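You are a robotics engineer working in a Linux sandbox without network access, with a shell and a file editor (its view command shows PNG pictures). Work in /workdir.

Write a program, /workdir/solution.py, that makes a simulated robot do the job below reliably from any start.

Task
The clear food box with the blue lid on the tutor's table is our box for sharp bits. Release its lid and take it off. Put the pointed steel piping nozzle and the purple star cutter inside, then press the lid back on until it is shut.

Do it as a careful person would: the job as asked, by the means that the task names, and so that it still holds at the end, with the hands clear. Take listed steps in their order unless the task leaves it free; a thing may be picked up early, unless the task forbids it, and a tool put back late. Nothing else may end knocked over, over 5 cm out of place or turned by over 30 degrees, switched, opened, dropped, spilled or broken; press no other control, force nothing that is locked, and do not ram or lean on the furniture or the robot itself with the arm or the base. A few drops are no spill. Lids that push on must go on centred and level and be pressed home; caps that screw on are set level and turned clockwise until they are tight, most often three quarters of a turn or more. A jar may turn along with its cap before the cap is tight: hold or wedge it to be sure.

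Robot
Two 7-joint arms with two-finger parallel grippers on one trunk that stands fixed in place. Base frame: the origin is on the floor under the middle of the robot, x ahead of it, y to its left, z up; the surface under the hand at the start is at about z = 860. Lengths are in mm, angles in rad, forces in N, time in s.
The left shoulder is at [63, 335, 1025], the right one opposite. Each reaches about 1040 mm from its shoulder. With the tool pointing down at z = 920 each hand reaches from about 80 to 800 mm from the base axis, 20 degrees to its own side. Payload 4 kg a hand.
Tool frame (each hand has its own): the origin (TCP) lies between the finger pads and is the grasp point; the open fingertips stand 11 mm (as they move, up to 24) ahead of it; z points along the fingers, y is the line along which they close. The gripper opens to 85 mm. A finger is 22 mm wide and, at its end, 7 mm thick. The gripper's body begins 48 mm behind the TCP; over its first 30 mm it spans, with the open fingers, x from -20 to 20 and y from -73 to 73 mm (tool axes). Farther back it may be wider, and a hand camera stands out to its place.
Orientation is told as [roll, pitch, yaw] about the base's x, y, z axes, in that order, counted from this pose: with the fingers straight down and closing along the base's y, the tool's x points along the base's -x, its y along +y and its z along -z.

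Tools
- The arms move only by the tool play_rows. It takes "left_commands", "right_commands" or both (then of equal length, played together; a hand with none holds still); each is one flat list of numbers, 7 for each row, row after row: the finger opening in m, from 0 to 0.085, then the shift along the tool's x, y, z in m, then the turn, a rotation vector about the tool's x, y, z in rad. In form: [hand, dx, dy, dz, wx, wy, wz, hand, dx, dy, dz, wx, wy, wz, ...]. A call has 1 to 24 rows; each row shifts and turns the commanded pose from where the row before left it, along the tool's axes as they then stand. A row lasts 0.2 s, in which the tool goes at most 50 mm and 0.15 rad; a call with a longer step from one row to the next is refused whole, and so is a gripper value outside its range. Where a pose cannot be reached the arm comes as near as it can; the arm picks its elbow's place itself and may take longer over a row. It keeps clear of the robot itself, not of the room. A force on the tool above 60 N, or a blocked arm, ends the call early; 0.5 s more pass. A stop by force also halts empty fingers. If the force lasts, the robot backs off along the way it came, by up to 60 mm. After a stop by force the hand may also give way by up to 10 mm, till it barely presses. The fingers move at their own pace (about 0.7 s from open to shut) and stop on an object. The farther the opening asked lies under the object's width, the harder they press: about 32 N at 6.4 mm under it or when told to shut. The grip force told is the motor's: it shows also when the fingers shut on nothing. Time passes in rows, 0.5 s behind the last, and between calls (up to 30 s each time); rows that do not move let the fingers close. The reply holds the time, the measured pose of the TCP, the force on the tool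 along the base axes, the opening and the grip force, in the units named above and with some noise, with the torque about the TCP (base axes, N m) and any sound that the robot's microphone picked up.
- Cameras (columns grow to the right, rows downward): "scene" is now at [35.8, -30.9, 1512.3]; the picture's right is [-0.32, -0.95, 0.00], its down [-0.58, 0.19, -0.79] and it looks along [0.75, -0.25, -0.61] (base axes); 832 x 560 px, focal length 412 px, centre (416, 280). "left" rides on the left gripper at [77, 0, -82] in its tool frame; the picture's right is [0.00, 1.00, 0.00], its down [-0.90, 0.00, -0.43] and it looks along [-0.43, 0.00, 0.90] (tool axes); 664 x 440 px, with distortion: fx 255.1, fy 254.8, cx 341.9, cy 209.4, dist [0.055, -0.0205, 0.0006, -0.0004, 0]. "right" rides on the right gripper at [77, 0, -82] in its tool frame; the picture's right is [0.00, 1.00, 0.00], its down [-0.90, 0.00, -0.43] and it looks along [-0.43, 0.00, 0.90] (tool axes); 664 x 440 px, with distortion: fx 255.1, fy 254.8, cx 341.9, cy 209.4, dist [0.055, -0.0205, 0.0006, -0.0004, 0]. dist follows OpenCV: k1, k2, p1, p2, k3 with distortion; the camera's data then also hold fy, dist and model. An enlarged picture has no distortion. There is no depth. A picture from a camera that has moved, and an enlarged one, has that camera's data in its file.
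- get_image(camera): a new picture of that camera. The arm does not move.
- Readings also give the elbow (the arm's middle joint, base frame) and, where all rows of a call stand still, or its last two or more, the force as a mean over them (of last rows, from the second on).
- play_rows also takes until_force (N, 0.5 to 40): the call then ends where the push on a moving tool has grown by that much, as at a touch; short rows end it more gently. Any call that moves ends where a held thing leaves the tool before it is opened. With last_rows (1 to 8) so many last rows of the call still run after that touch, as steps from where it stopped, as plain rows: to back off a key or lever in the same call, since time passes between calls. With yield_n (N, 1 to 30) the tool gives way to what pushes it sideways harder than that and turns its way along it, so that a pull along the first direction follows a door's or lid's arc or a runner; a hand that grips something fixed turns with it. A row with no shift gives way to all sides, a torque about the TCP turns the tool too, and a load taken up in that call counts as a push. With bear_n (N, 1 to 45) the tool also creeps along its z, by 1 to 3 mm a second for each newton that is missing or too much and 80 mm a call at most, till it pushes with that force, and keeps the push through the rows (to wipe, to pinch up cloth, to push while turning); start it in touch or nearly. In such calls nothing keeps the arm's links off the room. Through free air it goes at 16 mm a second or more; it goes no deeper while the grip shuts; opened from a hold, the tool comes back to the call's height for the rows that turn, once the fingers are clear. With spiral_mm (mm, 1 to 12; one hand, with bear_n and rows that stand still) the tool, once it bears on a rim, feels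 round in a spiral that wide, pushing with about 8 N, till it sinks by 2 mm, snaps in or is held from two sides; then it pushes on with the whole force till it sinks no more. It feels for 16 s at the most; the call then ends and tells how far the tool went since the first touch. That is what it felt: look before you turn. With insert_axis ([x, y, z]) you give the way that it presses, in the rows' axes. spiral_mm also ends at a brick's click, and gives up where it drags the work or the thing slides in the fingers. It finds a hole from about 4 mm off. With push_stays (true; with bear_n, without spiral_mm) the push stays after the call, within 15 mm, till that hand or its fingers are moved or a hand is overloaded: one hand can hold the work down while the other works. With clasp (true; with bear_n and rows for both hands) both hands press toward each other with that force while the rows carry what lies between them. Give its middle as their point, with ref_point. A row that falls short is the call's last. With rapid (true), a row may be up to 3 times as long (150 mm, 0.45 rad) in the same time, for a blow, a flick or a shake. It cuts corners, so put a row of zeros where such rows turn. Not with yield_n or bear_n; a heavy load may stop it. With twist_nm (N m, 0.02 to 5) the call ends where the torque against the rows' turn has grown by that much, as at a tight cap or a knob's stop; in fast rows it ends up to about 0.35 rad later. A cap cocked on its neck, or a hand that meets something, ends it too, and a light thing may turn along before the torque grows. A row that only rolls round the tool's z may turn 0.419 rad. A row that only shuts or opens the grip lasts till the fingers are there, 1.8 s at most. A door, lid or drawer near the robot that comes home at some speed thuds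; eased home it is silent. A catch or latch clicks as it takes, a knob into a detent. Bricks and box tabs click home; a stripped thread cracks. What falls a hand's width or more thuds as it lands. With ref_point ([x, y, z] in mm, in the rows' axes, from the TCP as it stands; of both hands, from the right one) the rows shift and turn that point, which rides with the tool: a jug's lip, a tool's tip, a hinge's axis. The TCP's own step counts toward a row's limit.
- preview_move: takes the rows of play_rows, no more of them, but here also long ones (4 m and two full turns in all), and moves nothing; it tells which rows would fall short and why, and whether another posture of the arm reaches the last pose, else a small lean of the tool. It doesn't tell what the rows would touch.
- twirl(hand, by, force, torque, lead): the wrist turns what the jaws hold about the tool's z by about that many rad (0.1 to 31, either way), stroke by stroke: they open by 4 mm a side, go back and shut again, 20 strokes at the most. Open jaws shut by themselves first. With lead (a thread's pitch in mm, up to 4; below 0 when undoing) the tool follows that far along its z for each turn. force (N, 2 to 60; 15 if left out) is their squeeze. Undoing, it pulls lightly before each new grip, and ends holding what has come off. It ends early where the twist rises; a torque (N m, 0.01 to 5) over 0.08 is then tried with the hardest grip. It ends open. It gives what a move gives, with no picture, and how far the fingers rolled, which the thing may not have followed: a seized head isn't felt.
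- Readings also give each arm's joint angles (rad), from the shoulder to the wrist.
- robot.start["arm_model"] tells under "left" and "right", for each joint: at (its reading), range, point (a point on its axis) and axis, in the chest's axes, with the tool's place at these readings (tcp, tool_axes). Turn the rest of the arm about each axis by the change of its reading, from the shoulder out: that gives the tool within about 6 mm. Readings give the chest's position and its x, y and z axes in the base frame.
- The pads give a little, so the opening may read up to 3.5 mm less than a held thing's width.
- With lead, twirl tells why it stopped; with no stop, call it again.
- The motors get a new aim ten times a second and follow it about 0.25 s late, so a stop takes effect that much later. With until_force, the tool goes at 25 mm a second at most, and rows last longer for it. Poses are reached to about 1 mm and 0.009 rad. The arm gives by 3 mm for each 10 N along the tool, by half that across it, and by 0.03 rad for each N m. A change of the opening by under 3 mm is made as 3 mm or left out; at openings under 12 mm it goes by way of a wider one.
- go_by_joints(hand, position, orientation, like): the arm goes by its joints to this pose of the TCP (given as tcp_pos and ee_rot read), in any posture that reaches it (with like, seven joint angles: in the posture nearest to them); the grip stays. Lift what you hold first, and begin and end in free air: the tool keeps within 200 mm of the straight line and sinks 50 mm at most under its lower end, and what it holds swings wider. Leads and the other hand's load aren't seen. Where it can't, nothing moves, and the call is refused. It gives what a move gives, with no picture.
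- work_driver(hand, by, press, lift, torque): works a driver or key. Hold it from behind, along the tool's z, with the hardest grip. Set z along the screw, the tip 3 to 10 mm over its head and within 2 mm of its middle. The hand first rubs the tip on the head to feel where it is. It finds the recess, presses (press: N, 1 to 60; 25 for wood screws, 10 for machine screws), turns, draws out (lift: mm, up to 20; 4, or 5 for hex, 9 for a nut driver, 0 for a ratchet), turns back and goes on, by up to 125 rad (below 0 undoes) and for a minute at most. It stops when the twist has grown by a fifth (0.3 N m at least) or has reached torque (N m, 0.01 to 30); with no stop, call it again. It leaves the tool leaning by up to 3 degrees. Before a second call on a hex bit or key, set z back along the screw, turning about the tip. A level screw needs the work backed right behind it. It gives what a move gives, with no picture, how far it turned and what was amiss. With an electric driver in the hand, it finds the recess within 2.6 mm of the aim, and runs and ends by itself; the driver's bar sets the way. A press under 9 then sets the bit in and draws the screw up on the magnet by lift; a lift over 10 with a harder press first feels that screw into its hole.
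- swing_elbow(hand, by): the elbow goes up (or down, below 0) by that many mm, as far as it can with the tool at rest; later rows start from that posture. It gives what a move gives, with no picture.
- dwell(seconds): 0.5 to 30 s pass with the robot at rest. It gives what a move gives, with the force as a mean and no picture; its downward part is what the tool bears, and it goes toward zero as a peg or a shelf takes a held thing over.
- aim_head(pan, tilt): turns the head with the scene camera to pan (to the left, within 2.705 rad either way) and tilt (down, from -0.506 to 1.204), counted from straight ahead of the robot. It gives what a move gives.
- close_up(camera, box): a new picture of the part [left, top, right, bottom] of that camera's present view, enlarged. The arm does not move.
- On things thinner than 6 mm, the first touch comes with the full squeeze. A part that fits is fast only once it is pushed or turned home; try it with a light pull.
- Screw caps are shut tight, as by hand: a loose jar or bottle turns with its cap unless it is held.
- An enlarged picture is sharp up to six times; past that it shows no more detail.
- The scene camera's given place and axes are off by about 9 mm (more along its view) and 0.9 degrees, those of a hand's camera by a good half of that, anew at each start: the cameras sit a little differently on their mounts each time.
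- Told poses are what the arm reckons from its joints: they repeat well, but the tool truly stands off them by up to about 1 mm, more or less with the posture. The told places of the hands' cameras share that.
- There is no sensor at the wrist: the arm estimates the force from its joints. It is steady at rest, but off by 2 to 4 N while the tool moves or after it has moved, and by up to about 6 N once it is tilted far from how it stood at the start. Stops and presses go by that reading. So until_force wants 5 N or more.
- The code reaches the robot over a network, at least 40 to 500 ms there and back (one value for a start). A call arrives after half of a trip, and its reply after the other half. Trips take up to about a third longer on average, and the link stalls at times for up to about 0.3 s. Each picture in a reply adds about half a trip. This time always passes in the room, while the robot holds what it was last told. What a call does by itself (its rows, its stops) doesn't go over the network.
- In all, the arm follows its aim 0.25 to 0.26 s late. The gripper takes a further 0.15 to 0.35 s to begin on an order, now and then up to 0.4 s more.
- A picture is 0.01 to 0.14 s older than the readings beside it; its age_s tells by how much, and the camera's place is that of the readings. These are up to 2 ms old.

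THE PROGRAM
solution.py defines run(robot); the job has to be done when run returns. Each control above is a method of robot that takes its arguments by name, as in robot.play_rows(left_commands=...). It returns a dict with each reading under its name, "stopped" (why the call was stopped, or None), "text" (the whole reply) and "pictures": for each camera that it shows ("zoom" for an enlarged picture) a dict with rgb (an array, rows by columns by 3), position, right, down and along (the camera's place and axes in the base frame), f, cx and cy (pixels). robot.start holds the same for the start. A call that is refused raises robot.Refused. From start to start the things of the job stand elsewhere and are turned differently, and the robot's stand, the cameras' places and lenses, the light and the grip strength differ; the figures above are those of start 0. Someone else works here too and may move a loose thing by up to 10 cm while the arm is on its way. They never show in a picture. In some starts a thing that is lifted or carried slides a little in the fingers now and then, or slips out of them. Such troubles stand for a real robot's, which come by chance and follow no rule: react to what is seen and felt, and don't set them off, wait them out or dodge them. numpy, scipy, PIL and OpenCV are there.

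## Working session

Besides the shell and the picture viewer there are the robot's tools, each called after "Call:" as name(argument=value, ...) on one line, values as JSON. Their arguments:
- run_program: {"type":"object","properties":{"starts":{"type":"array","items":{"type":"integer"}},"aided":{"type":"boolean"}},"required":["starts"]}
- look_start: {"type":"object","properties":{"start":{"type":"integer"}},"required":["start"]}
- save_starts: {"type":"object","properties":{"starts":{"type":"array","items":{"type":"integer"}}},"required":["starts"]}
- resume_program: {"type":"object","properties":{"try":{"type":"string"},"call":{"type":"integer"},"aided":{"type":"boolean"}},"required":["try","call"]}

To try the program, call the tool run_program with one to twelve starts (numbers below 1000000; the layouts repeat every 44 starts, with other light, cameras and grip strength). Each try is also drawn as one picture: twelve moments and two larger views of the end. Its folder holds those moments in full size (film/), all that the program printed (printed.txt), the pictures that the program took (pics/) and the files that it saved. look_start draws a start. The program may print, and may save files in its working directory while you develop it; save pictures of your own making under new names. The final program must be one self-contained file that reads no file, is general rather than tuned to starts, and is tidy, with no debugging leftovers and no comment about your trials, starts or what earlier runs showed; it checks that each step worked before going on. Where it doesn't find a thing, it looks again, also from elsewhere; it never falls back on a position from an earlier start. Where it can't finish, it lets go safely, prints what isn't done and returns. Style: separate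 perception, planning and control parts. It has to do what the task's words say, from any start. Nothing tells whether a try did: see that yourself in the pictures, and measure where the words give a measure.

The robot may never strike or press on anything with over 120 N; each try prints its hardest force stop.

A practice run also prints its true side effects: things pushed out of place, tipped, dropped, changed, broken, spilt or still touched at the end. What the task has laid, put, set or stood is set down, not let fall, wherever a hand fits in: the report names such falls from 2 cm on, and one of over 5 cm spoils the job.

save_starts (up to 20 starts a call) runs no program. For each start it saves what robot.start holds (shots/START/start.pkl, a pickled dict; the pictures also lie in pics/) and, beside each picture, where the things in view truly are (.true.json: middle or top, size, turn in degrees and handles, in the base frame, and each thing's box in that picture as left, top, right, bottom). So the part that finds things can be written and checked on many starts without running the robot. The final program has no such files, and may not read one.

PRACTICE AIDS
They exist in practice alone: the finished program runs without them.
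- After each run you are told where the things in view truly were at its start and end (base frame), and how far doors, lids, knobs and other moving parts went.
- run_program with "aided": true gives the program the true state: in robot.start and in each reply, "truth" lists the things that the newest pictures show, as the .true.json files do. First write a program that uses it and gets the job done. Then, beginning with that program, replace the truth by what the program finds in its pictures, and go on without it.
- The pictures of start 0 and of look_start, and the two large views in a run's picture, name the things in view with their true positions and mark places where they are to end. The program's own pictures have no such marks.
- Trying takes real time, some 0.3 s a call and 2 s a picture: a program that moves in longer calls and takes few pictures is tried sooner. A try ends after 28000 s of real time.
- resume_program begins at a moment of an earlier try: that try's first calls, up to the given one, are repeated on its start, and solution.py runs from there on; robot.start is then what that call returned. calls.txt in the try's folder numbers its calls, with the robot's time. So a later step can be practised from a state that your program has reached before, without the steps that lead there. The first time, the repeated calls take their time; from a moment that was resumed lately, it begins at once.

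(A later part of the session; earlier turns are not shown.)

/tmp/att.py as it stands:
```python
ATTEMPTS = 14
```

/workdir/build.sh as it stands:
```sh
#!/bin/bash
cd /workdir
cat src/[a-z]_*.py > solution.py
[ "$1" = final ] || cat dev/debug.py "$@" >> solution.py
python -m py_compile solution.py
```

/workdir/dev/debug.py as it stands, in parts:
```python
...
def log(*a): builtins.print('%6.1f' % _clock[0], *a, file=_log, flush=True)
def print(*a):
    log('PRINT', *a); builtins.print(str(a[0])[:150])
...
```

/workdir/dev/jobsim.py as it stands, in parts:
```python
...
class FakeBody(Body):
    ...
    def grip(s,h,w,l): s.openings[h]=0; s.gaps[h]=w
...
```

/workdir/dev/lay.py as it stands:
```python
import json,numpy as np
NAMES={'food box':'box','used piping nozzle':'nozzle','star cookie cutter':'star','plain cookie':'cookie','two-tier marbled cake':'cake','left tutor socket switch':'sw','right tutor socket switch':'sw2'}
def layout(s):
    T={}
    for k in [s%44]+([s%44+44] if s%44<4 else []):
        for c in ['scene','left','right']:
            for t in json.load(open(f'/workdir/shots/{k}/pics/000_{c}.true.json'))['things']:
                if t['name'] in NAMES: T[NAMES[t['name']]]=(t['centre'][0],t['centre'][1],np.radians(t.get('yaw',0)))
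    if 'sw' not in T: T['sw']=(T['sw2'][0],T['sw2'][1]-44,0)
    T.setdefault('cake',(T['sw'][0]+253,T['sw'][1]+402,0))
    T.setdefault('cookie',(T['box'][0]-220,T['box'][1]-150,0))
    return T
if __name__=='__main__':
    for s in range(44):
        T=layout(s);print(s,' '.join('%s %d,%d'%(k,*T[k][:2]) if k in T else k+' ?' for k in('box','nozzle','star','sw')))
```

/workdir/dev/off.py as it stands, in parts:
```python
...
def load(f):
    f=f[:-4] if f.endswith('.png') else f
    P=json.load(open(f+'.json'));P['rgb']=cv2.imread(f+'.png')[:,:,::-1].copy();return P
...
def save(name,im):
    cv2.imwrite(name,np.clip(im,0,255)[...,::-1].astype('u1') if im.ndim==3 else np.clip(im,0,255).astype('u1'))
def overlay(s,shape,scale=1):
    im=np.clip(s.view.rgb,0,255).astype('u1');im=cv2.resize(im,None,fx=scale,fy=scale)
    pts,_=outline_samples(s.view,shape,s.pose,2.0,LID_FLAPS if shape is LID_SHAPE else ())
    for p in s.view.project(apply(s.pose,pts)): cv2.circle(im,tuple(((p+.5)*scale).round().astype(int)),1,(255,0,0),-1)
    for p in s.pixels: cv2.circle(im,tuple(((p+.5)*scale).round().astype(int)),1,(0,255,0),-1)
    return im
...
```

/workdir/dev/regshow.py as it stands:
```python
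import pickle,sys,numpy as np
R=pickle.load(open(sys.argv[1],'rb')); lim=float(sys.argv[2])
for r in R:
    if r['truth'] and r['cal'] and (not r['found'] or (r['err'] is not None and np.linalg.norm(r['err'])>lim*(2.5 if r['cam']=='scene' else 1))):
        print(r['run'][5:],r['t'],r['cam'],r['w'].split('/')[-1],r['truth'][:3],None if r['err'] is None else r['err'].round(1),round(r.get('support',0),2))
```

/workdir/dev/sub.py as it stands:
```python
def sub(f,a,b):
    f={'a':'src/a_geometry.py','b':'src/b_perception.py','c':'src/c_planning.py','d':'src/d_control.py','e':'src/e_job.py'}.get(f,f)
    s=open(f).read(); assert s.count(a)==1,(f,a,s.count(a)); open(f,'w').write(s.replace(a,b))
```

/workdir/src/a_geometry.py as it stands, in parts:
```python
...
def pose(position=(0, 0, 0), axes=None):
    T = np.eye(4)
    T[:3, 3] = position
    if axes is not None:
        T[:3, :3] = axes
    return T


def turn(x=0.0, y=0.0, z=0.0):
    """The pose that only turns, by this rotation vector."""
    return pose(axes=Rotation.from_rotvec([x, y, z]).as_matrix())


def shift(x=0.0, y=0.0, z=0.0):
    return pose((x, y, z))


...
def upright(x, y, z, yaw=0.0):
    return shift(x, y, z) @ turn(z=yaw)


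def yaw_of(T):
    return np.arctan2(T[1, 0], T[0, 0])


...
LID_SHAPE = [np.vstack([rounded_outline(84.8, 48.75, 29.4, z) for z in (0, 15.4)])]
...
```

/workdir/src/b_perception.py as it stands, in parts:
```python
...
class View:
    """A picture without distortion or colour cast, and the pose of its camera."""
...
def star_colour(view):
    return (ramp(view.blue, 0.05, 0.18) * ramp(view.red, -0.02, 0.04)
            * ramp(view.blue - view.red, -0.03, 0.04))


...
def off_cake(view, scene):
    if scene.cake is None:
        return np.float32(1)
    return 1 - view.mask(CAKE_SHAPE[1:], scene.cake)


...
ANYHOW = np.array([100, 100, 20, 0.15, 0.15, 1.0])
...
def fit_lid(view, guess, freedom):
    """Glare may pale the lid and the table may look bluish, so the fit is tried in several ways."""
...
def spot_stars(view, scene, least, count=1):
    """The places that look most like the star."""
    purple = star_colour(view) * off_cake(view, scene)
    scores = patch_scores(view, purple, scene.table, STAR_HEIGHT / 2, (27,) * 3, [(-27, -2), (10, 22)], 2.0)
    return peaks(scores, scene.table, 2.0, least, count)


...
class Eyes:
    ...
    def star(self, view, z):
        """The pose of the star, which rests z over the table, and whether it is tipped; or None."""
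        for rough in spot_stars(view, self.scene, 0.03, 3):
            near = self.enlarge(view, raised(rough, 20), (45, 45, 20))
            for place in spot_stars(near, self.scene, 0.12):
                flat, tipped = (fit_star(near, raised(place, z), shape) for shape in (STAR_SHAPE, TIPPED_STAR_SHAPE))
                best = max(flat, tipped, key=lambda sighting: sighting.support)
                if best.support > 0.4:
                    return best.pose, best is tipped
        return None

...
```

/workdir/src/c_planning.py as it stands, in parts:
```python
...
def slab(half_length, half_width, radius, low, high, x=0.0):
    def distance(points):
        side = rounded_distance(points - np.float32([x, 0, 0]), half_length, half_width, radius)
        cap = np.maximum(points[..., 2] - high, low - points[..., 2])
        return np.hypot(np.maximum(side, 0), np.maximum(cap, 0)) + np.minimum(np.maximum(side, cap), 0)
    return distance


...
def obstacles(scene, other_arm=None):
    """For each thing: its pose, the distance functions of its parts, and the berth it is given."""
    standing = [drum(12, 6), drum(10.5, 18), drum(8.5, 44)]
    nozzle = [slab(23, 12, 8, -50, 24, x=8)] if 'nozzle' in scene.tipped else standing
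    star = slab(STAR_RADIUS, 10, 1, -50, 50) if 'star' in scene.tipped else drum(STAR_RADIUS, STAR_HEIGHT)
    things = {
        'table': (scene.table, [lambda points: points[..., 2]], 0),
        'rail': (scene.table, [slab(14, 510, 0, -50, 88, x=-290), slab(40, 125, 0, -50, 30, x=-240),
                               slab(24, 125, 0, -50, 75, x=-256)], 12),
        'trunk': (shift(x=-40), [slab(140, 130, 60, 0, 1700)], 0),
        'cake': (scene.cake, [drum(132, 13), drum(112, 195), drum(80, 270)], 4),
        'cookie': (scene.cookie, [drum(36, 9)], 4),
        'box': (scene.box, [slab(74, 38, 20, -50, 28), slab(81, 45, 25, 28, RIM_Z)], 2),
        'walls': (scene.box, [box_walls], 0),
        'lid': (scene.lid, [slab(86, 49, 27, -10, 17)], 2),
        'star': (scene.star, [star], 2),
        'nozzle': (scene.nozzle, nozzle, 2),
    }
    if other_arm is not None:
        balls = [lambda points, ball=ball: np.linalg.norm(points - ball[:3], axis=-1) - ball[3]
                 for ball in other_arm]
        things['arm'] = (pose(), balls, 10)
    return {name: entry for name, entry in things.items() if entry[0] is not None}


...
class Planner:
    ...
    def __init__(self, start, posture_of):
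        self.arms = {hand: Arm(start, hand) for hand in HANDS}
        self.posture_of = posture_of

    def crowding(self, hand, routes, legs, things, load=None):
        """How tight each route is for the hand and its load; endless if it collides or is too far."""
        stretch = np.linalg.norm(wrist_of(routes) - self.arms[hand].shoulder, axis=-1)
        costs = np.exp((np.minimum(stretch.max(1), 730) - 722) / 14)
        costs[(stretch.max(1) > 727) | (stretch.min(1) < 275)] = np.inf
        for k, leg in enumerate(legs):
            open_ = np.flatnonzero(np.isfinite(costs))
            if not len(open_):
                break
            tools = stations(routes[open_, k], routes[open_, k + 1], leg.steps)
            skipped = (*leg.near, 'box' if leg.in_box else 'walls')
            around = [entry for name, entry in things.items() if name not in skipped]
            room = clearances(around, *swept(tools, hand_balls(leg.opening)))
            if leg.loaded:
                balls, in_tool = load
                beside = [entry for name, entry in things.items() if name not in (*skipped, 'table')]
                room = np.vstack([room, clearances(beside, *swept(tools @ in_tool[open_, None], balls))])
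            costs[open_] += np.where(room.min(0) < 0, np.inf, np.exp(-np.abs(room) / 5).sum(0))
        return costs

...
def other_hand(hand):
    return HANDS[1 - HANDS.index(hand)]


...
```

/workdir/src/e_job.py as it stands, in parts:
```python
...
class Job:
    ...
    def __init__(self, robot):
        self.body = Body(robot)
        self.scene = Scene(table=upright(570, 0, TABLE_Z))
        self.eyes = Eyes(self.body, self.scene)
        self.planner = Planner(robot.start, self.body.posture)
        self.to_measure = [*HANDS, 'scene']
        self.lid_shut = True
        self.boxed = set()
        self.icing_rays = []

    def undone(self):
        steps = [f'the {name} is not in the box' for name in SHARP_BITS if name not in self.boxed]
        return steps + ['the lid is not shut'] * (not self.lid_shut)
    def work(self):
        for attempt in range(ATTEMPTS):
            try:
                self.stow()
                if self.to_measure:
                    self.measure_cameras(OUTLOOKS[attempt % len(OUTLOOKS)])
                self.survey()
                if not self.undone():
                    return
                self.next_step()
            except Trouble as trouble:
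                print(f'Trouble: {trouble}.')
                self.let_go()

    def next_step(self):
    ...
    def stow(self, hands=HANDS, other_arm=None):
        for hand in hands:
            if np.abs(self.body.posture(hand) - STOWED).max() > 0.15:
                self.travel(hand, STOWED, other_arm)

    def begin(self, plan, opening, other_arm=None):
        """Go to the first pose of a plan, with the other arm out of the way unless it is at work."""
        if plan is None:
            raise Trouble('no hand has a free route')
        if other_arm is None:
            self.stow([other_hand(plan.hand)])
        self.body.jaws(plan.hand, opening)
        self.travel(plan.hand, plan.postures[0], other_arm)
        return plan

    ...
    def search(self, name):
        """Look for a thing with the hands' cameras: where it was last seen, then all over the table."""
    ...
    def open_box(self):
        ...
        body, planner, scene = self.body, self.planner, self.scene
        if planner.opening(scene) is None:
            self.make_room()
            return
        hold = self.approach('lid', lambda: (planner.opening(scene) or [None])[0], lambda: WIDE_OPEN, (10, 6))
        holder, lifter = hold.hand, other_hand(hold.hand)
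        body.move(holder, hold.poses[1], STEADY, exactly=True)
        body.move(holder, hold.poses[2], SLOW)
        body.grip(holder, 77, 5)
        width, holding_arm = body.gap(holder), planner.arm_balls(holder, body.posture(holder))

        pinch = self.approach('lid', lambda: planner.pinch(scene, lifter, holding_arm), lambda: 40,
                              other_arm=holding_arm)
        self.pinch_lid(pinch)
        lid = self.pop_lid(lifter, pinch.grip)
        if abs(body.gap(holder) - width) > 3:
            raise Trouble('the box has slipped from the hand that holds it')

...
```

```bash
cd /workdir; cat > /tmp/e4.py <<'EOF'
from sub import sub
sub('c', """[slab(14, 510, 0, -50, 88, x=-290), slab(40, 125, 0, -50, 30, x=-240),
                               slab(24, 125, 0, -50, 75, x=-256)], 12),""", """[slab(24, 510, 0, -50, 88, x=-290), slab(50, 135, 0, -50, 34, x=-240),
                               slab(34, 135, 0, -50, 80, x=-256)], 2),""")
sub('b', """    purple = star_colour(view) * off_cake(view, scene)
    scores""", """    purple = cv2.dilate(star_colour(view) * off_cake(view, scene), np.ones((3, 3)))
    scores""")
sub('b', "for place in spot_stars(near, self.scene, 0.12):", "for place in spot_stars(near, self.scene, 0.08):")
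sub('b', '''    """The places that look most like the star."""''', '''    """The places that look most like the star. From straight above only its thin rim is purple."""''')
sub('c', """        self.posture_of = posture_of

""", """        self.posture_of = posture_of
        self.shunned = []

    def aversion(self, tools):
        \"\"\"A cost for starting from where a step has gone wrong before.\"\"\"
        costs = np.zeros(len(tools))
        for shunned in self.shunned:
            offsets = (tools - shunned)[:, :3] / [0.4, 0.4, 0.4, 40]
            costs += 2 * np.exp(-(offsets ** 2).sum((1, 2)))
        return costs

""")
sub('c', "costs = np.exp((np.minimum(stretch.max(1), 730) - 722) / 14)", "costs = np.exp((np.minimum(stretch.max(1), 730) - 722) / 14) + self.aversion(routes[:, 0])")
sub('e', """        self.icing_rays = []

    def undone""", """        self.icing_rays = []
        self.begun = []

    def undone""")
sub('e', """                print(f'Trouble: {trouble}.')
""", """                print(f'Trouble: {trouble}.')
                self.planner.shunned += self.begun[-1:]
""")
sub('e', """            try:
                self.stow()
                if self.to_measure:""", """            self.begun = []
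            try:
                self.stow()
                if self.to_measure:""")
sub('e', """        if other_arm is None:
            self.stow([other_hand(plan.hand)])
""", """        self.begun.append(plan.poses[0])
        if other_arm is None:
            self.stow([other_hand(plan.hand)])
""")
sub('e', """        body.grip(holder, 77, 5)
        width, holding_arm""", """        body.grip(holder, 76, 6)
        width, holding_arm""")
sub('e', """        body.grip(holder, 77, 5)
        if body.feel""", """        body.grip(holder, width, 6)
        if body.feel""")
EOF
./py /tmp/e4.py; ./build.sh /tmp/att.py; pkill -f jobsim; grep -c True /tmp/sim1.txt; grep False /tmp/sim1.txt | cut -c1-260 | tail -n +9;  ./py dev/reg.py star /tmp/star.pkl 'runs/03[4578]_*'; ./py dev/regshow.py /tmp/star.pkl 4 | cut -c1-150 | head -30
```

```text
54
58 False table [525, 100] box [578, 30] nozzle [483, -81] star [417, -249] ['[box moved [-6. 78.]]', 'park_lid'] [] ['the lid is not shut'] 52
star scene 138 missed 6 err pct [ 3.2  4.7  8.3 10.8]
star hand 117 missed 1 err pct [ 2.9  3.7  4.2 18.8]
uncal missed 0 of 0
034_start14 83 scene 050_scene.png ([419.0, -213.0, 870.0], -121.0, 0) [-5.6 -9.2  0. ] 0
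034_start14 176 scene 106_scene.png ([419.0, -213.0, 870.0], -121.0, 0) [-5.7 -9.2  0. ] 0
034_start14 234 scene 140_scene.png ([419.0, -213.0, 870.0], -121.0, 0) [-5.6 -9.2  0. ] 0
034_start16 71 scene 048_scene.png ([689.0, -104.0, 870.0], -150.0, 0) None 0
034_start16 163 scene 110_scene.png ([689.0, -104.0, 870.0], -150.0, 0) None 0
034_start16 217 scene 146_scene.png ([689.0, -104.0, 870.0], -150.0, 0) None 0
034_start20 285 right 192_right.png ([627.0, -10.0, 874.0], -144.0, 0) [2.4 3.4 0. ] 0
035_start27 163 scene 104_scene.png ([572.0, -187.0, 870.0], 59.0, 0) None 0
035_start27 222 scene 141_scene.png ([572.0, -187.0, 870.0], 59.0, 0) None 0
035_start28 237 right 165_right.png ([633.0, -184.0, 874.0], -71.0, 0) [2.8 2.9 0. ] 0
035_start30 221 right 151_right.png ([609.0, -393.0, 870.0], 88.0, 0) [18.4  4.   0. ] 0
035_start30 246 scene 167_scene.png ([591.0, -35.0, 874.0], 111.0, 0) None 0
035_start30 254 right 174_right.png ([591.0, -35.0, 874.0], 111.0, 0) None 0
035_start30 258 right 177_right.png ([591.0, -35.0, 874.0], 111.0, 0) [ 2.2 -3.6  0. ] 0
035_start32 246 right 167_right.png ([658.0, -310.0, 870.0], -54.0, 0) [-1.5  4.   0. ] 0
```

Call:
run_program(starts=[36,88,89,90,91,92,93,94,95,96,97,98], aided=true)

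```text
start 36: the program ran to its end; ended at 322 s after 199 calls; force stops 0; side effects: none; picture: runs/039_start36/film.png
truly, at the start (base frame, mm): food box middle [762.0, 30.0, 890.0], turned 90.0 degrees; used piping nozzle middle [493.0, 332.0, 881.0], turned -79.0 degrees; star cookie cutter middle [594.0, -349.0, 870.0], turned -73.0 degrees; right tutor socket switch middle [272.0, 127.0, 931.0], turned to -7.0 degrees (shut -7.0, open 7.0); plain cookie middle [542.0, -120.0, 864.0], turned 90.0 degrees; left tutor socket switch middle [272.0, 83.0, 931.0], turned to -7.0 degrees (shut -7.0, open 7.0); lid middle [762.0, 30.0, 919.0], turned 90.0 degrees; two-tier marbled cake middle [525.0, 485.0, 991.0], turned 90.0 degrees
truly, at the end (base frame, mm): food box middle [773.0, 29.0, 890.0], turned 89.0 degrees; used piping nozzle middle [772.0, 74.0, 885.0], turned -160.0 degrees; star cookie cutter middle [778.0, 13.0, 874.0], turned -31.0 degrees; two-tier marbled cake middle [525.0, 485.0, 991.0], turned 90.0 degrees
truly, parts that move: right tutor socket switch turns from -7 (shut) to 7 (open) degrees: -7 at the start, -7 to -7 on the way, -7 at the end; left tutor socket switch turns from -7 (shut) to 7 (open) degrees: -7 at the start, -7 to -7 on the way, -7 at the end; tutor mixer head turns from 0 (shut) to 45 (open) degrees: -0 at the start, -0 to -0 on the way, -0 at the end
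Done: both sharp bits are in the shut box.

start 88: the program ran to its end; ended at 373 s after 220 calls; force stops 0; side effects: none; picture: runs/039_start88/film.png
truly, at the start (base frame, mm): food box middle [680.0, -15.0, 890.0], turned 90.0 degrees; used piping nozzle middle [594.0, 120.0, 881.0], turned 166.0 degrees; star cookie cutter middle [698.0, -157.0, 870.0], turned -133.0 degrees; plain cookie middle [460.0, -165.0, 864.0], turned 90.0 degrees; right tutor socket switch middle [322.0, 27.0, 931.0], turned to -7.0 degrees (shut -7.0, open 7.0); left tutor socket switch middle [322.0, -17.0, 931.0], turned to -7.0 degrees (shut -7.0, open 7.0); lid middle [680.0, -15.0, 919.0], turned 90.0 degrees; two-tier marbled cake middle [575.0, 385.0, 991.0], turned 90.0 degrees
truly, at the end (base frame, mm): food box middle [686.0, -17.0, 890.0], turned 92.0 degrees; used piping nozzle middle [686.0, 25.0, 885.0], turned 169.0 degrees; star cookie cutter middle [684.0, -30.0, 874.0], turned -170.0 degrees; two-tier marbled cake middle [575.0, 385.0, 991.0], turned 90.0 degrees
truly, parts that move: right tutor socket switch turns from -7 (shut) to 7 (open) degrees: -7 at the start, -7 to -7 on the way, -7 at the end; left tutor socket switch turns from -7 (shut) to 7 (open) degrees: -7 at the start, -7 to -7 on the way, -7 at the end
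Done: both sharp bits are in the shut box.

start 89: the program ran to its end; ended at 231 s after 182 calls; force stops 0; side effects: none; picture: runs/039_start89/film.png
truly, at the start (base frame, mm): food box middle [680.0, 37.0, 890.0], turned 90.0 degrees; used piping nozzle middle [814.0, 152.0, 881.0], turned -56.0 degrees; star cookie cutter middle [599.0, -276.0, 870.0], turned 150.0 degrees; right tutor socket switch middle [322.0, 77.0, 931.0], turned to -7.0 degrees (shut -7.0, open 7.0); plain cookie middle [460.0, -113.0, 864.0], turned 90.0 degrees; left tutor socket switch middle [322.0, 33.0, 931.0], turned to -7.0 degrees (shut -7.0, open 7.0); lid middle [680.0, 37.0, 919.0], turned 90.0 degrees; two-tier marbled cake middle [575.0, 435.0, 991.0], turned 90.0 degrees
truly, at the end (base frame, mm): food box middle [681.0, 39.0, 890.0], turned 90.0 degrees; used piping nozzle middle [740.0, 106.0, 881.0], turned -63.0 degrees; star cookie cutter middle [599.0, -276.0, 870.0], turned 150.0 degrees; two-tier marbled cake middle [575.0, 435.0, 991.0], turned 90.0 degrees
truly, parts that move: right tutor socket switch turns from -7 (shut) to 7 (open) degrees: -7 at the start, -7 to -7 on the way, -7 at the end; left tutor socket switch turns from -7 (shut) to 7 (open) degrees: -7 at the start, -7 to -7 on the way, -7 at the end
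Trouble: the left hand lost what it held.
Trouble: no hand has a free route.
Trouble: no hand has a free route.
Trouble: no hand has a free route.
Trouble: no hand has a free route.
Trouble: no hand has a free route.
Trouble: no hand has a free route.
Trouble: no hand has a free route.
Trouble: no hand has a free route.
Trouble: no hand has a free route.
Trouble: no hand has a free route.
Trouble: no hand has a free route.
Trouble: no hand has a free route.
Not done: the nozzle is not in the box, the star is not in the box, the lid is not shut.

start 90: the program ran to its end; ended at 474 s after 238 calls; force stops 0; side effects: none; picture: runs/039_start90/film.png
truly, at the start (base frame, mm): food box middle [680.0, 108.0, 890.0], turned 90.0 degrees; used piping nozzle middle [580.0, 285.0, 881.0], turned 30.0 degrees; star cookie cutter middle [633.0, -285.0, 870.0], turned -44.0 degrees; right tutor socket switch middle [322.0, 127.0, 931.0], turned to -7.0 degrees (shut -7.0, open 7.0); left tutor socket switch middle [322.0, 83.0, 931.0], turned to -7.0 degrees (shut -7.0, open 7.0); plain cookie middle [460.0, -42.0, 864.0], turned 90.0 degrees; lid middle [680.0, 108.0, 919.0], turned 90.0 degrees; two-tier marbled cake middle [575.0, 485.0, 991.0], turned 90.0 degrees
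truly, at the end (base frame, mm): food box middle [681.0, 107.0, 890.0], turned 86.0 degrees; used piping nozzle middle [685.0, 158.0, 885.0], turned 57.0 degrees; star cookie cutter middle [681.0, 100.0, 874.0], turned -69.0 degrees; two-tier marbled cake middle [575.0, 485.0, 991.0], turned 90.0 degrees
truly, parts that move: right tutor socket switch turns from -7 (shut) to 7 (open) degrees: -7 at the start, -7 to -7 on the way, -7 at the end; left tutor socket switch turns from -7 (shut) to 7 (open) degrees: -7 at the start, -7 to -7 on the way, -7 at the end
Trouble: the nozzle does not stay in its place.
Done: both sharp bits are in the shut box.

start 91: the program ran to its end; ended at 320 s after 203 calls; force stops 0; side effects: none; picture: runs/039_start91/film.png
truly, at the start (base frame, mm): food box middle [630.0, -152.0, 890.0], turned 90.0 degrees; used piping nozzle middle [665.0, 157.0, 881.0], turned 55.0 degrees; star cookie cutter middle [427.0, -219.0, 870.0], turned -2.0 degrees; plain cookie middle [410.0, -302.0, 864.0], turned 90.0 degrees; left tutor socket switch middle [272.0, 83.0, 931.0], turned to -7.0 degrees (shut -7.0, open 7.0); right tutor socket switch middle [272.0, 127.0, 931.0], turned to -7.0 degrees (shut -7.0, open 7.0); lid middle [630.0, -152.0, 919.0], turned 90.0 degrees
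truly, at the end (base frame, mm): food box middle [639.0, -151.0, 890.0], turned 88.0 degrees; used piping nozzle middle [641.0, -99.0, 885.0], turned 100.0 degrees; star cookie cutter middle [642.0, -169.0, 874.0], turned -72.0 degrees; two-tier marbled cake middle [525.0, 485.0, 991.0], turned 90.0 degrees
truly, parts that move: left tutor socket switch turns from -7 (shut) to 7 (open) degrees: -7 at the start, -7 to -7 on the way, -7 at the end; right tutor socket switch turns from -7 (shut) to 7 (open) degrees: -7 at the start, -7 to -7 on the way, -7 at the end
Done: both sharp bits are in the shut box.

start 92: the program ran to its end; ended at 361 s after 196 calls; force stops 0; side effects: none; picture: runs/039_start92/film.png
truly, at the start (base frame, mm): food box middle [630.0, -243.0, 890.0], turned 90.0 degrees; used piping nozzle middle [757.0, -215.0, 881.0], turned 13.0 degrees; star cookie cutter middle [537.0, -394.0, 870.0], turned 17.0 degrees; plain cookie middle [410.0, -393.0, 864.0], turned 90.0 degrees; right tutor socket switch middle [272.0, 27.0, 931.0], turned to -7.0 degrees (shut -7.0, open 7.0); left tutor socket switch middle [272.0, -17.0, 931.0], turned to -7.0 degrees (shut -7.0, open 7.0); lid middle [630.0, -243.0, 919.0], turned 90.0 degrees; two-tier marbled cake middle [525.0, 385.0, 991.0], turned 90.0 degrees
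truly, at the end (base frame, mm): food box middle [638.0, -243.0, 890.0], turned 88.0 degrees; used piping nozzle middle [639.0, -192.0, 885.0], turned 81.0 degrees; star cookie cutter middle [641.0, -257.0, 874.0], turned 21.0 degrees; two-tier marbled cake middle [525.0, 385.0, 991.0], turned 90.0 degrees; plain cookie middle [410.0, -393.0, 864.0], turned 90.0 degrees
truly, parts that move: right tutor socket switch turns from -7 (shut) to 7 (open) degrees: -7 at the start, -7 to -7 on the way, -7 at the end; left tutor socket switch turns from -7 (shut) to 7 (open) degrees: -7 at the start, -7 to -7 on the way, -7 at the end
Done: both sharp bits are in the shut box.

start 93: the program ran to its end; ended at 356 s after 217 calls; force stops 0; side effects: none; picture: runs/039_start93/film.png
truly, at the start (base frame, mm): food box middle [711.0, -20.0, 890.0], turned 90.0 degrees; used piping nozzle middle [611.0, 54.0, 881.0], turned -143.0 degrees; star cookie cutter middle [654.0, -159.0, 870.0], turned 129.0 degrees; right tutor socket switch middle [322.0, 77.0, 931.0], turned to -7.0 degrees (shut -7.0, open 7.0); plain cookie middle [491.0, -170.0, 864.0], turned 90.0 degrees; left tutor socket switch middle [322.0, 33.0, 931.0], turned to -7.0 degrees (shut -7.0, open 7.0); two-tier marbled cake middle [575.0, 435.0, 991.0], turned 90.0 degrees; lid middle [711.0, -20.0, 919.0], turned 90.0 degrees
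truly, at the end (base frame, mm): food box middle [716.0, -19.0, 890.0], turned 88.0 degrees; used piping nozzle middle [712.0, -66.0, 885.0], turned -146.0 degrees; star cookie cutter middle [722.0, -6.0, 874.0], turned 77.0 degrees; two-tier marbled cake middle [575.0, 435.0, 991.0], turned 90.0 degrees
truly, parts that move: right tutor socket switch turns from -7 (shut) to 7 (open) degrees: -7 at the start, -7 to -7 on the way, -7 at the end; left tutor socket switch turns from -7 (shut) to 7 (open) degrees: -7 at the start, -7 to -7 on the way, -7 at the end
Trouble: the right hand does not see the nozzle.
Done: both sharp bits are in the shut box.

start 94: the program ran to its end; ended at 412 s after 208 calls; force stops 0; side effects: none; picture: runs/039_start94/film.png
truly, at the start (base frame, mm): food box middle [630.0, 28.0, 890.0], turned 90.0 degrees; used piping nozzle middle [728.0, 204.0, 881.0], turned -17.0 degrees; star cookie cutter middle [472.0, -373.0, 870.0], turned -94.0 degrees; right tutor socket switch middle [272.0, 77.0, 931.0], turned to -7.0 degrees (shut -7.0, open 7.0); left tutor socket switch middle [272.0, 33.0, 931.0], turned to -7.0 degrees (shut -7.0, open 7.0); lid middle [630.0, 28.0, 919.0], turned 90.0 degrees; plain cookie middle [410.0, -122.0, 864.0], turned 90.0 degrees; two-tier marbled cake middle [525.0, 435.0, 991.0], turned 90.0 degrees
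truly, at the end (base frame, mm): food box middle [648.0, 30.0, 890.0], turned 88.0 degrees; used piping nozzle middle [646.0, -23.0, 885.0], turned -60.0 degrees; star cookie cutter middle [649.0, 34.0, 874.0], turned -73.0 degrees; two-tier marbled cake middle [525.0, 435.0, 991.0], turned 90.0 degrees
truly, parts that move: right tutor socket switch turns from -7 (shut) to 7 (open) degrees: -7 at the start, -7 to -7 on the way, -7 at the end; left tutor socket switch turns from -7 (shut) to 7 (open) degrees: -7 at the start, -7 to -7 on the way, -7 at the end
Done: both sharp bits are in the shut box.

start 95: the program ran to its end; ended at 375 s after 208 calls; force stops 0; side effects: none; picture: runs/039_start95/film.png
truly, at the start (base frame, mm): food box middle [663.0, 30.0, 890.0], turned 90.0 degrees; used piping nozzle middle [387.0, 168.0, 881.0], turned 98.0 degrees; star cookie cutter middle [554.0, -207.0, 870.0], turned -23.0 degrees; right tutor socket switch middle [272.0, 127.0, 931.0], turned to -7.0 degrees (shut -7.0, open 7.0); plain cookie middle [443.0, -120.0, 864.0], turned 90.0 degrees; left tutor socket switch middle [272.0, 83.0, 931.0], turned to -7.0 degrees (shut -7.0, open 7.0); two-tier marbled cake middle [525.0, 485.0, 991.0], turned 90.0 degrees; lid middle [663.0, 30.0, 919.0], turned 90.0 degrees
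truly, at the end (base frame, mm): food box middle [670.0, 31.0, 890.0], turned 90.0 degrees; used piping nozzle middle [673.0, -20.0, 885.0], turned 170.0 degrees; star cookie cutter middle [671.0, 39.0, 874.0], turned 0.0 degrees; two-tier marbled cake middle [525.0, 485.0, 991.0], turned 90.0 degrees
truly, parts that move: right tutor socket switch turns from -7 (shut) to 7 (open) degrees: -7 at the start, -7 to -7 on the way, -7 at the end; left tutor socket switch turns from -7 (shut) to 7 (open) degrees: -7 at the start, -7 to -7 on the way, -7 at the end
Done: both sharp bits are in the shut box.

start 96: the program ran to its end; ended at 762 s after 459 calls; force stops 0; side effects: none; picture: runs/039_start96/film.png
truly, at the start (base frame, mm): food box middle [680.0, 126.0, 890.0], turned 90.0 degrees; used piping nozzle middle [549.0, 104.0, 881.0], turned 86.0 degrees; star cookie cutter middle [606.0, -107.0, 870.0], turned 13.0 degrees; right tutor socket switch middle [322.0, 127.0, 931.0], turned to -7.0 degrees (shut -7.0, open 7.0); left tutor socket switch middle [322.0, 83.0, 931.0], turned to -7.0 degrees (shut -7.0, open 7.0); plain cookie middle [460.0, -24.0, 864.0], turned 90.0 degrees; lid middle [680.0, 126.0, 919.0], turned 90.0 degrees
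truly, at the end (base frame, mm): food box middle [745.0, -74.0, 890.0], turned 84.0 degrees; used piping nozzle middle [751.0, -24.0, 885.0], turned 88.0 degrees; star cookie cutter middle [744.0, -79.0, 874.0], turned 66.0 degrees; lid middle [721.0, -83.0, 925.0], turned 108.0 degrees; plain cookie middle [460.0, -24.0, 864.0], turned 90.0 degrees; left tutor socket switch middle [322.0, 83.0, 931.0], turned to -7.0 degrees (shut -7.0, open 7.0); right tutor socket switch middle [322.0, 127.0, 931.0], turned to -7.0 degrees (shut -7.0, open 7.0)
truly, parts that move: right tutor socket switch turns from -7 (shut) to 7 (open) degrees: -7 at the start, -7 to -7 on the way, -7 at the end; left tutor socket switch turns from -7 (shut) to 7 (open) degrees: -7 at the start, -7 to -7 on the way, -7 at the end
Not done: the lid is not shut.

start 97: the program ran to its end; ended at 324 s after 196 calls; force stops 0; side effects: none; picture: runs/039_start97/film.png
truly, at the start (base frame, mm): food box middle [665.0, -20.0, 890.0], turned 90.0 degrees; used piping nozzle middle [444.0, 133.0, 881.0], turned -32.0 degrees; star cookie cutter middle [520.0, -19.0, 870.0], turned 34.0 degrees; right tutor socket switch middle [272.0, 77.0, 931.0], turned to -7.0 degrees (shut -7.0, open 7.0); plain cookie middle [445.0, -170.0, 864.0], turned 90.0 degrees; left tutor socket switch middle [272.0, 33.0, 931.0], turned to -7.0 degrees (shut -7.0, open 7.0); lid middle [665.0, -20.0, 919.0], turned 90.0 degrees; two-tier marbled cake middle [525.0, 435.0, 991.0], turned 90.0 degrees
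truly, at the end (base frame, mm): food box middle [674.0, -17.0, 890.0], turned 89.0 degrees; used piping nozzle middle [677.0, 33.0, 885.0], turned -43.0 degrees; star cookie cutter middle [677.0, -26.0, 874.0], turned -1.0 degrees; two-tier marbled cake middle [525.0, 435.0, 991.0], turned 90.0 degrees
truly, parts that move: right tutor socket switch turns from -7 (shut) to 7 (open) degrees: -7 at the start, -7 to -7 on the way, -7 at the end; left tutor socket switch turns from -7 (shut) to 7 (open) degrees: -7 at the start, -7 to -7 on the way, -7 at the end
Done: both sharp bits are in the shut box.

start 98: the program ran to its end; ended at 376 s after 202 calls; force stops 0; side effects: none; picture: runs/039_start98/film.png
truly, at the start (base frame, mm): food box middle [630.0, 33.0, 890.0], turned 90.0 degrees; used piping nozzle middle [569.0, 175.0, 881.0], turned -37.0 degrees; star cookie cutter middle [590.0, -143.0, 870.0], turned 48.0 degrees; right tutor socket switch middle [272.0, 77.0, 931.0], turned to -7.0 degrees (shut -7.0, open 7.0); left tutor socket switch middle [272.0, 33.0, 931.0], turned to -7.0 degrees (shut -7.0, open 7.0); plain cookie middle [410.0, -117.0, 864.0], turned 90.0 degrees; lid middle [630.0, 33.0, 919.0], turned 90.0 degrees; two-tier marbled cake middle [525.0, 435.0, 991.0], turned 90.0 degrees
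truly, at the end (base frame, mm): food box middle [639.0, 41.0, 890.0], turned 82.0 degrees; used piping nozzle middle [645.0, 92.0, 885.0], turned -32.0 degrees; star cookie cutter middle [635.0, 24.0, 874.0], turned 34.0 degrees; two-tier marbled cake middle [525.0, 435.0, 991.0], turned 90.0 degrees
truly, parts that move: right tutor socket switch turns from -7 (shut) to 7 (open) degrees: -7 at the start, -7 to -7 on the way, -7 at the end; left tutor socket switch turns from -7 (shut) to 7 (open) degrees: -7 at the start, -7 to -7 on the way, -7 at the end
Done: both sharp bits are in the shut box.
```

```bash
cd /workdir; ./lg 039_start89 150 | awk '/put_in/{f=1} f' | head -42; echo =====;  ./lg 039_start96 150 | awk '/put_lid_on/{f=1} f' | head -75
```

```text
 152.0 >> put_in nozzle #88
 158.7    #89 play l 1  [358.3, 579.5, 1221.1] [-0.002, 0.147, -2.445] F [1.0, 0.9, -0.1] gap 38.0  
 164.0  -  plan left cost 4.0 (680.8 -11.1 864.0 y-90.1 t0.0) [0.2, 0.86, 0.0, 0.74, -0.05, 1.2, 1.06] [0.2, 0.86, -0.02, 0.74, -0.03, 1.19, 1.05]
 164.0  =  nozzle left (813.2 152.5 860.0 y0.0 t0.0)  truth ([814.0, 152.0, 881.0], -56.0, 0, 164)
 166.8    #94 play l 8  [789.3, 161.4, 951.2] [0.009, 0.345, 2.791] F [2.7, -0.5, 0.8] gap 38.0  
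 166.8       icing [813.4 153.  883.1] 0.1
 166.8  =  nozzle left (813.5 153.0 860.0 y0.0 t0.0)  truth ([814.0, 152.0, 881.0], -56.0, 0, 167)
 168.2    #97 play l 1  [789.1, 162.0, 953.0] [-0.004, 0.353, 2.795] F [1.3, -1.1, 1.2] gap 38.0  
 171.0    #98 play l 11 {'until_force': 8.0} [805.8, 155.4, 903.6] [0.005, 0.352, 2.787] F [0.5, -1.7, 0.8] gap 38.0  
 172.3    #99 play l 1  [805.8, 155.4, 904.1] [0.003, 0.352, 2.787] F [0.5, -1.4, 0.9] gap 14.8  
 174.3    #100 play l 6  [805.8, 156.6, 988.4] [-0.003, 0.349, 2.794] F [0.5, -0.8, 0.8] gap 14.8  
 176.2    #101 play l 14  [751.7, 88.3, 988.6] [0.002, 0.347, 2.272] F [1.4, 0.4, -0.5] gap 0.0 STOP stopped in row 7 (left hand): the held thing left
 176.2 PRINT Trouble: the left hand lost what it held.
 176.2 >> let_go #101
 181.6 >> survey #103
 181.6  =  lid scene (751.7 -170.5 870.0 y-91.8 t0.0)  truth ([755.0, -166.0, 878.0], 90.0, 0, 176)
 181.6  =  box scene (680.9 38.9 860.0 y89.9 t0.0)  truth ([681.0, 39.0, 890.0], 90.0, 0, 182)
 181.6  =  nozzle scene (743.0 105.4 860.0 y0.0 t0.0)  truth ([740.0, 106.0, 881.0], -63.0, 0, 182)
 181.6  =  star scene (598.9 -280.9 860.0 y5.2 t0.0)  truth ([599.0, -276.0, 870.0], 150.0, 0, 182)
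 181.6 >> put_in nozzle #110
 181.6 >> set_aside nozzle #110
 181.6 PRINT Trouble: no hand has a free route.
 181.6 >> let_go #110
 181.6 >> survey #110
 181.6  =  lid scene (751.7 -170.5 870.0 y-91.7 t0.0)  truth ([755.0, -166.0, 878.0], 90.0, 0, 176)
 181.6  =  box scene (680.9 38.9 860.0 y89.9 t0.0)  truth ([681.0, 39.0, 890.0], 90.0, 0, 182)
 181.6  =  nozzle scene (743.2 105.5 860.0 y0.0 t0.0)  truth ([740.0, 106.0, 881.0], -63.0, 0, 182)
 181.6  =  star scene (599.0 -280.9 860.0 y5.2 t0.0)  truth ([599.0, -276.0, 870.0], 150.0, 0, 182)
 181.6 >> put_in nozzle #116
 181.6 >> set_aside nozzle #116
 181.6 PRINT Trouble: no hand has a free route.
 181.6 >> let_go #116
 181.6 >> survey #116
 181.6  =  lid scene (751.7 -170.4 870.0 y-91.5 t0.0)  truth ([755.0, -166.0, 878.0], 90.0, 0, 176)
 181.6  =  box scene (680.9 38.9 860.0 y89.9 t0.0)  truth ([681.0, 39.0, 890.0], 90.0, 0, 182)
 181.6  =  nozzle scene (743.1 105.5 860.0 y0.0 t0.0)  truth ([740.0, 106.0, 881.0], -63.0, 0, 182)
 181.6  =  star scene (598.9 -280.9 860.0 y5.1 t0.0)  truth ([599.0, -276.0, 870.0], 150.0, 0, 182)
 181.6 >> put_in nozzle #122
 181.6 >> set_aside nozzle #122
 181.6 PRINT Trouble: no hand has a free route.
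 181.6 >> let_go #122
 181.6 >> survey #122
=====
 299.7 >> put_lid_on #179
 308.1  -  plan right cost 0.3 None [0.78, 0.7, -0.0, 1.13, 0.37, 0.84, -0.7] [0.78, 0.7, -0.01, 1.12, 0.38, 0.85, -0.7]
 308.1  =  box right (681.4 128.4 860.0 y86.0 t0.0)  truth ([682.0, 130.0, 890.0], 87.0, 0, 308)
 308.1 >> take_lid #183
 311.4    #184 play r 1  [630.3, 117.8, 1005.3] [0.004, 0.569, -2.88] F [0.9, -1.3, 1.6] gap 28.8  
 317.6  -  plan right cost 2.6 (681.4 128.4 913.0 y-94.0 t0.0) [-0.04, 0.55, -0.5, 2.25, -0.73, -0.76, -1.01] [-0.02, 0.54, -0.47, 2.25, -0.71, -0.75,
 317.6  =  lid right (752.2 -226.3 870.0 y-92.1 t0.0)  truth ([753.0, -225.0, 878.0], 89.0, 0, 318)
 320.2    #189 play r 6  [679.6, -223.7, 894.5] [-0.969, 0.0, 1.531] F [-0.6, -1.0, 4.3] gap 28.8  
 321.1    #190 play r 1  [679.5, -223.6, 894.9] [-0.97, 0.0, 1.531] F [-0.5, -1.0, 4.0] gap 28.8  
 322.3    #191 play r 3  [679.3, -223.2, 891.1] [-0.972, 0.0, 1.539] F [-0.7, -1.7, 6.3] gap 28.4  
 325.7    #192 play r 14  [700.0, -224.0, 891.2] [-0.969, 0.0, 1.531] F [-4.1, -0.2, 6.5] gap 28.4  
 327.3    #193 play r 1  [699.8, -223.5, 889.7] [-0.972, 0.0, 1.531] F [-0.4, -0.1, 2.0] gap 20.5  
 328.5    #194 play r 3  [699.9, -223.3, 902.5] [-0.974, 0.0, 1.531] F [0.0, -0.7, 0.4] gap 20.5  
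 328.5  =  in hand [ 0.3 -0.3  0.5  0.   1.1  0.6] (757.9 -225.9 884.4 y-91.6 t1.2) ([757.0, -225.0, 893.0], 89.0, 0, 328)
 330.4    #196 play r 5  [700.4, -223.5, 964.1] [-0.974, 0.0, 1.531] F [-0.2, -0.3, 0.8] gap 20.5  
 335.8    #197 play r 24  [613.6, 119.2, 958.3] [-1.227, 0.015, 1.487] F [-0.6, -2.0, 3.0] gap 20.5  
 336.7    #198 play r 1  [610.6, 133.1, 957.5] [-1.236, 0.016, 1.487] F [-0.5, -1.8, 3.1] gap 20.5  
 336.7  =  in hand [-1.2  2.2 -0.9  0.   1.3  2. ] (673.6 128.7 954.7 y-91.6 t15.3) ([669.0, 130.0, 963.0], 86.0, 15, 337)
 336.7 >> hook_lid #199
 337.9    #200 play r 2  [608.2, 137.6, 949.0] [-1.243, 0.032, 1.449] F [-0.4, -2.1, 3.7] gap 20.5  
 338.7    #201 play r 1  [609.5, 135.7, 949.3] [-1.241, 0.031, 1.449] F [-1.1, -1.1, 3.7] gap 20.5  
 341.9    #202 play r 14 {'until_force': 5.0} [608.7, 136.4, 936.2] [-1.241, 0.024, 1.44] F [-0.1, -0.7, 2.5] gap 20.5 STOP stopped in row 12 (right h
 343.5    #203 play r 5 {'until_force': 5.0} [608.9, 135.3, 929.5] [-1.241, 0.029, 1.448] F [-0.3, -1.2, 3.6] gap 20.5  
 343.5 >> seat_lid right #203
 345.5    #204 play r 7  [619.6, 136.1, 928.2] [-1.241, 0.029, 1.448] F [-1.6, -2.2, 2.9] gap 20.5  
 347.1    #205 play r 5  [621.7, 134.7, 933.0] [-1.11, 0.031, 1.445] F [-0.1, -0.7, 1.8] gap 20.5  
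 348.8    #206 play r 5  [629.3, 135.3, 935.6] [-0.972, 0.054, 1.455] F [-1.2, 0.5, 4.0] gap 20.5  
 350.0    #207 play r 3 {'until_force': 5.0} [630.4, 134.8, 933.9] [-0.956, 0.049, 1.457] F [-1.6, -1.1, 5.9] gap 20.5  
 350.0  =  in hand [ 3.  -0.9  2.2  1.9 -0.5 -0.7] (688.8 125.0 916.0 y-94.6 t1.4) ([688.0, 128.0, 925.0], 84.0, 3, 350)
 351.9    #209 play r 1  [630.2, 134.6, 933.5] [-0.958, 0.052, 1.457] F [-1.3, -1.0, 2.4] gap 28.8  
 353.9    #210 play r 7  [610.9, 136.0, 932.6] [-0.948, 0.035, 1.459] F [0.9, 1.2, 1.9] gap 28.8  
 355.7    #211 play r 6  [550.8, 144.0, 976.6] [-0.948, 0.035, 1.459] F [0.4, -0.3, 1.9] gap 28.8  
 366.8 >> survey #214
 366.8  =  lid scene (684.8 125.9 917.5 y-96.5 t4.4)  truth ([687.0, 128.0, 924.0], 84.0, 4, 359)
 366.8 >> press_lid #216
 369.1    #217 play l 1  [358.0, 579.4, 1221.1] [0.0, 0.143, -2.442] F [-0.1, 0.1, 1.6] gap 84.7  
 373.2  -  plan left cost 0.5 None [0.23, 0.58, -0.0, 1.07, -0.14, 1.22, 0.5] [0.22, 0.58, -0.02, 1.08, -0.12, 1.22, 0.49]
 373.2  =  lid left (687.3 129.5 915.1 y-96.3 t3.7)  truth ([687.0, 128.0, 924.0], 84.0, 4, 373)
 373.2 >> park_lid #221
 373.2 >> take_lid #221
 385.3  -  plan right cost 1.8 (719.9 -82.1 870.0 y-96.3 t0.0) [0.89, 0.87, -0.5, 1.35, 1.5, 1.33, -0.43] [0.92, 0.86, -0.46, 1.35, 1.48, 1.3, -0.43]
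 385.3  =  lid right (686.7 125.6 916.4 y-96.5 t4.3)  truth ([687.0, 128.0, 924.0], 84.0, 4, 385)
 387.8    #228 play r 6  [608.2, 134.2, 932.7] [1.032, -0.049, -1.681] F [0.1, -1.9, 2.9] gap 28.8  
 387.8  =  lid right (687.7 125.6 915.1 y-98.1 t5.0)  truth ([687.0, 128.0, 924.0], 84.0, 4, 388)
 389.2    #230 play r 1  [614.3, 137.1, 934.5] [1.04, -0.056, -1.714] F [-1.0, -1.6, 2.6] gap 28.8  
 390.0    #231 play r 1  [615.5, 137.1, 935.0] [1.04, -0.054, -1.712] F [-0.8, -1.1, 2.4] gap 28.8  
 391.2    #232 play r 3  [614.4, 136.8, 930.7] [1.04, -0.056, -1.712] F [-0.9, -0.2, 4.9] gap 28.8  
 394.7    #233 play r 14  [634.7, 134.5, 931.7] [1.031, -0.056, -1.712] F [-1.1, 0.2, 1.7] gap 28.8  
 396.1    #234 play r 1  [634.7, 134.6, 932.4] [1.031, -0.056, -1.712] F [0.0, -0.9, 1.6] gap 20.5  
 398.4    #235 play r 5  [632.8, 133.7, 932.4] [1.241, -0.005, -1.71] F [-1.2, -0.8, 2.5] gap 20.5  
 400.2    #236 play r 2  [622.8, 134.9, 931.3] [1.239, 0.005, -1.709] F [0.3, -1.4, 3.2] gap 20.5  
 402.0    #237 play r 6  [622.8, 135.7, 960.3] [1.244, -0.003, -1.716] F [0.2, -1.3, 0.9] gap 20.5  
 402.0 >> lay_lid_down right #237
 402.0  =  in hand [ 3.3 -1.2 -3.6 -3.8 -0.   0.3] (682.7 123.6 954.1 y-98.1 t11.9) ([679.0, 129.0, 963.0], 84.0, 10, 402)
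 403.6    #239 play r 1  [622.9, 135.6, 955.5] [1.244, -0.003, -1.716] F [-0.7, -0.6, 2.6] gap 20.5  
 407.0    #240 play r 14  [663.5, -69.8, 963.5] [1.037, -0.002, -1.711] F [0.0, -0.4, 0.5] gap 20.5  
 409.6    #241 play r 13 {'until_force': 8.0} [663.1, -69.2, 929.7] [1.054, 0.0, -1.71] F [0.5, 0.1, 2.7] gap 20.5 STOP stopped in row 10 (right hand)
 410.8    #242 play r 6 {'until_force': 8.0} [663.1, -68.8, 929.7] [1.047, 0.0, -1.717] F [-1.6, -1.1, 2.8] gap 20.5 STOP stopped in row 3 (right hand
 411.8    #243 play r 2  [664.5, -70.1, 932.0] [1.035, 0.002, -1.717] F [-0.1, -0.8, 1.4] gap 28.8  
 413.9    #244 play r 7  [645.2, -67.0, 933.4] [1.035, 0.002, -1.715] F [0.3, -1.6, 2.1] gap 28.8  
 415.7    #245 play r 6  [581.1, -57.5, 971.7] [1.037, 0.002, -1.715] F [0.6, -0.1, 2.7] gap 28.8  
 422.3 >> survey #247
 422.3  =  lid scene (717.8 -79.3 914.5 y-95.6 t0.4)  truth ([719.0, -77.0, 921.0], 84.0, 0, 416)
 422.3 >> park_lid #249
 422.3 >> take_lid #249
 426.2    #250 play l 1  [358.3, 579.3, 1221.5] [0.002, 0.139, -2.44] F [1.2, 0.3, -0.2] gap 29.3  
 432.4  -  plan left cost 0.7 (719.9 -82.1 870.0 y-95.6 t0.0) [0.95, 0.59, -0.0, 1.78, 1.56, 0.67, -0.56] [0.94, 0.59, -0.01, 1.77, 1.55, 0.67, -0.55]
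 432.4  =  lid left (719.8 -74.8 912.6 y-95.6 t0.4)  truth ([719.0, -77.0, 921.0], 84.0, 0, 432)
 435.1    #255 play l 6  [642.0, -67.5, 932.4] [-0.978, 0.005, 1.475] F [0.2, 0.7, 1.3] gap 29.3  
 435.1  =  lid left (720.5 -75.8 912.0 y-93.6 t1.5)  truth ([719.0, -77.0, 921.0], 84.0, 0, 435)
 436.5    #257 play l 1  [647.2, -72.3, 936.7] [-0.975, -0.033, 1.505] F [0.6, -1.4, 0.0] gap 29.3  
 437.3    #258 play l 1  [648.6, -71.2, 937.1] [-0.967, -0.023, 1.505] F [-0.1, -0.4, -0.9] gap 29.3  
 438.8    #259 play l 4  [648.0, -72.4, 931.5] [-0.974, -0.029, 1.511] F [0.4, -0.3, -1.0] gap 29.3  
 442.2    #260 play l 14  [668.5, -73.0, 933.2] [-0.974, -0.029, 1.511] F [1.3, -0.1, -0.1] gap 29.3  
 443.6    #261 play l 1  [668.4, -73.1, 933.1] [-0.974, -0.029, 1.511] F [1.4, -0.1, 0.1] gap 20.5  
```

```bash
cd /workdir; grep 'mount' runs/039_start96/log.txt | cut -c1-200; python - <<'EOF'
import glob,re
for f in sorted(glob.glob('/workdir/runs/03[79]_*/log.txt')):
    L=[l for l in open(f) if 'in hand' in l]
    out=[]
    for l in L:
        m=re.search(r'\((\S+) (\S+) (\S+) y(\S+) t(\S+)\) \(\[(\S+), (\S+), (\S+)\], (\S+), (\S+),',l)
        if m: out.append('%.1f'%((float(m[4])-float(m[9])+90)%180-90))
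    print(f.split('/')[-2],' '.join(out[:8]))
EOF
cat > /tmp/t.py <<'EOF'
from off import *
from pics_of import *
import re
run='runs/039_start96'
fs=sorted(glob.glob(run+'/pics/*_right.png'),key=lambda f:int(f.split('/')[-1].split('_')[0]))
M=pickle.load(open(run+'/meta.pkl','rb')); mt=[m for m in M if m['camera']=='right'][-1]
ims=[]
for f in fs:
    T=json.load(open(f[:-4]+'.true.json')); T=T['things'] if isinstance(T,dict) else T
    l=[t for t in T if t['name']=='lid']
    if l and l[0]['centre'] in ([669,130,963],[688,128,925]):
        v=View('right',load(f),mt['mount'],mt['scene']['table']); c=l[0]['centre']
        g=upright(*c,np.radians(-94))@turn(x=np.radians(l[0]['tilt']))@shift(z=-8)
        s=fit_lid(v,g,ANYHOW); print(f,s.support,np.degrees(yaw_of(s.pose)),s.pose[:3,3]); ims.append(overlay(s,LID_SHAPE,2)[100:800,300:1100])
save('/tmp/o.png',np.hstack(ims))
EOF
./py /tmp/t.py
```

```text
  39.6  =  mount [ 3.3 -4.1 -3.5  2.6  4.6  1.5] (679.6 127.9 911.0 y89.9 t0.0) misfit 0.37 [1.0, 1.0, 1.0, 1.0] ([680.0, 126.0, 919.0], 90.0, 0, 40)
  64.0  =  mount [-0.5 -0.1 -7.3  0.  -5.9  3.3] (679.4 124.6 911.0 y89.3 t0.0) misfit 0.69 [1.0, 1.0, 1.0, 1.0] ([680.0, 126.0, 919.0], 90.0, 0, 64)
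  69.8  =  mount [ 2.   2.1  3.3 -3.7  0.5 12.6] (679.4 124.6 911.0 y89.3 t0.0) misfit 1.49 [1.0] ([680.0, 126.0, 919.0], 90.0, 0, 64)
037_start30 -0.4 -0.3 0.0 -1.1
037_start33 1.3 -0.1 1.0 2.9
037_start34 1.6 1.3 0.6 0.5
037_start35 0.0 1.3 -0.4 0.1
037_start36 -0.5
037_start37 0.7 -0.2 1.3 -0.3
037_start38 1.0 -0.2 -0.4 -0.8
037_start39 0.5 -0.1 1.0 2.1
037_start40 1.3 -0.9 0.9 -0.5
037_start41 1.2 -0.7 0.9 -0.8
037_start42 0.4 -0.4 1.2 -0.1
037_start43 
039_start36 0.3 0.0 0.7 -0.1
039_start88 2.1 0.6 1.3 0.4
039_start89 1.0
039_start90 2.5 -0.5 2.7 0.1
039_start91 -0.2 -0.3 0.3 -0.6
039_start92 0.4 -1.1 1.1 0.4
039_start93 1.5 0.1 2.5 1.5 1.1
039_start94 0.5 -0.5 0.0 -0.7 -0.1 0.3
039_start95 -0.4 0.3 -1.1 -1.0
039_start96 2.7 -0.6 2.4 1.4 -2.1 2.2 3.1 2.7
039_start97 0.9 0.5 0.1 0.5
039_start98 -0.2 -0.4 -0.6 0.1Traceback (most recent call last):
  File "/tmp/t.py", line 9, in <module>
    T=json.load(open(f[:-4]+'.true.json')); T=T['things'] if isinstance(T,dict) else T
                ~~~~^^^^^^^^^^^^^^^^^^^^^
FileNotFoundError: [Errno 2] No such file or directory: 'runs/039_start96/pics/000_right.true.json'
```

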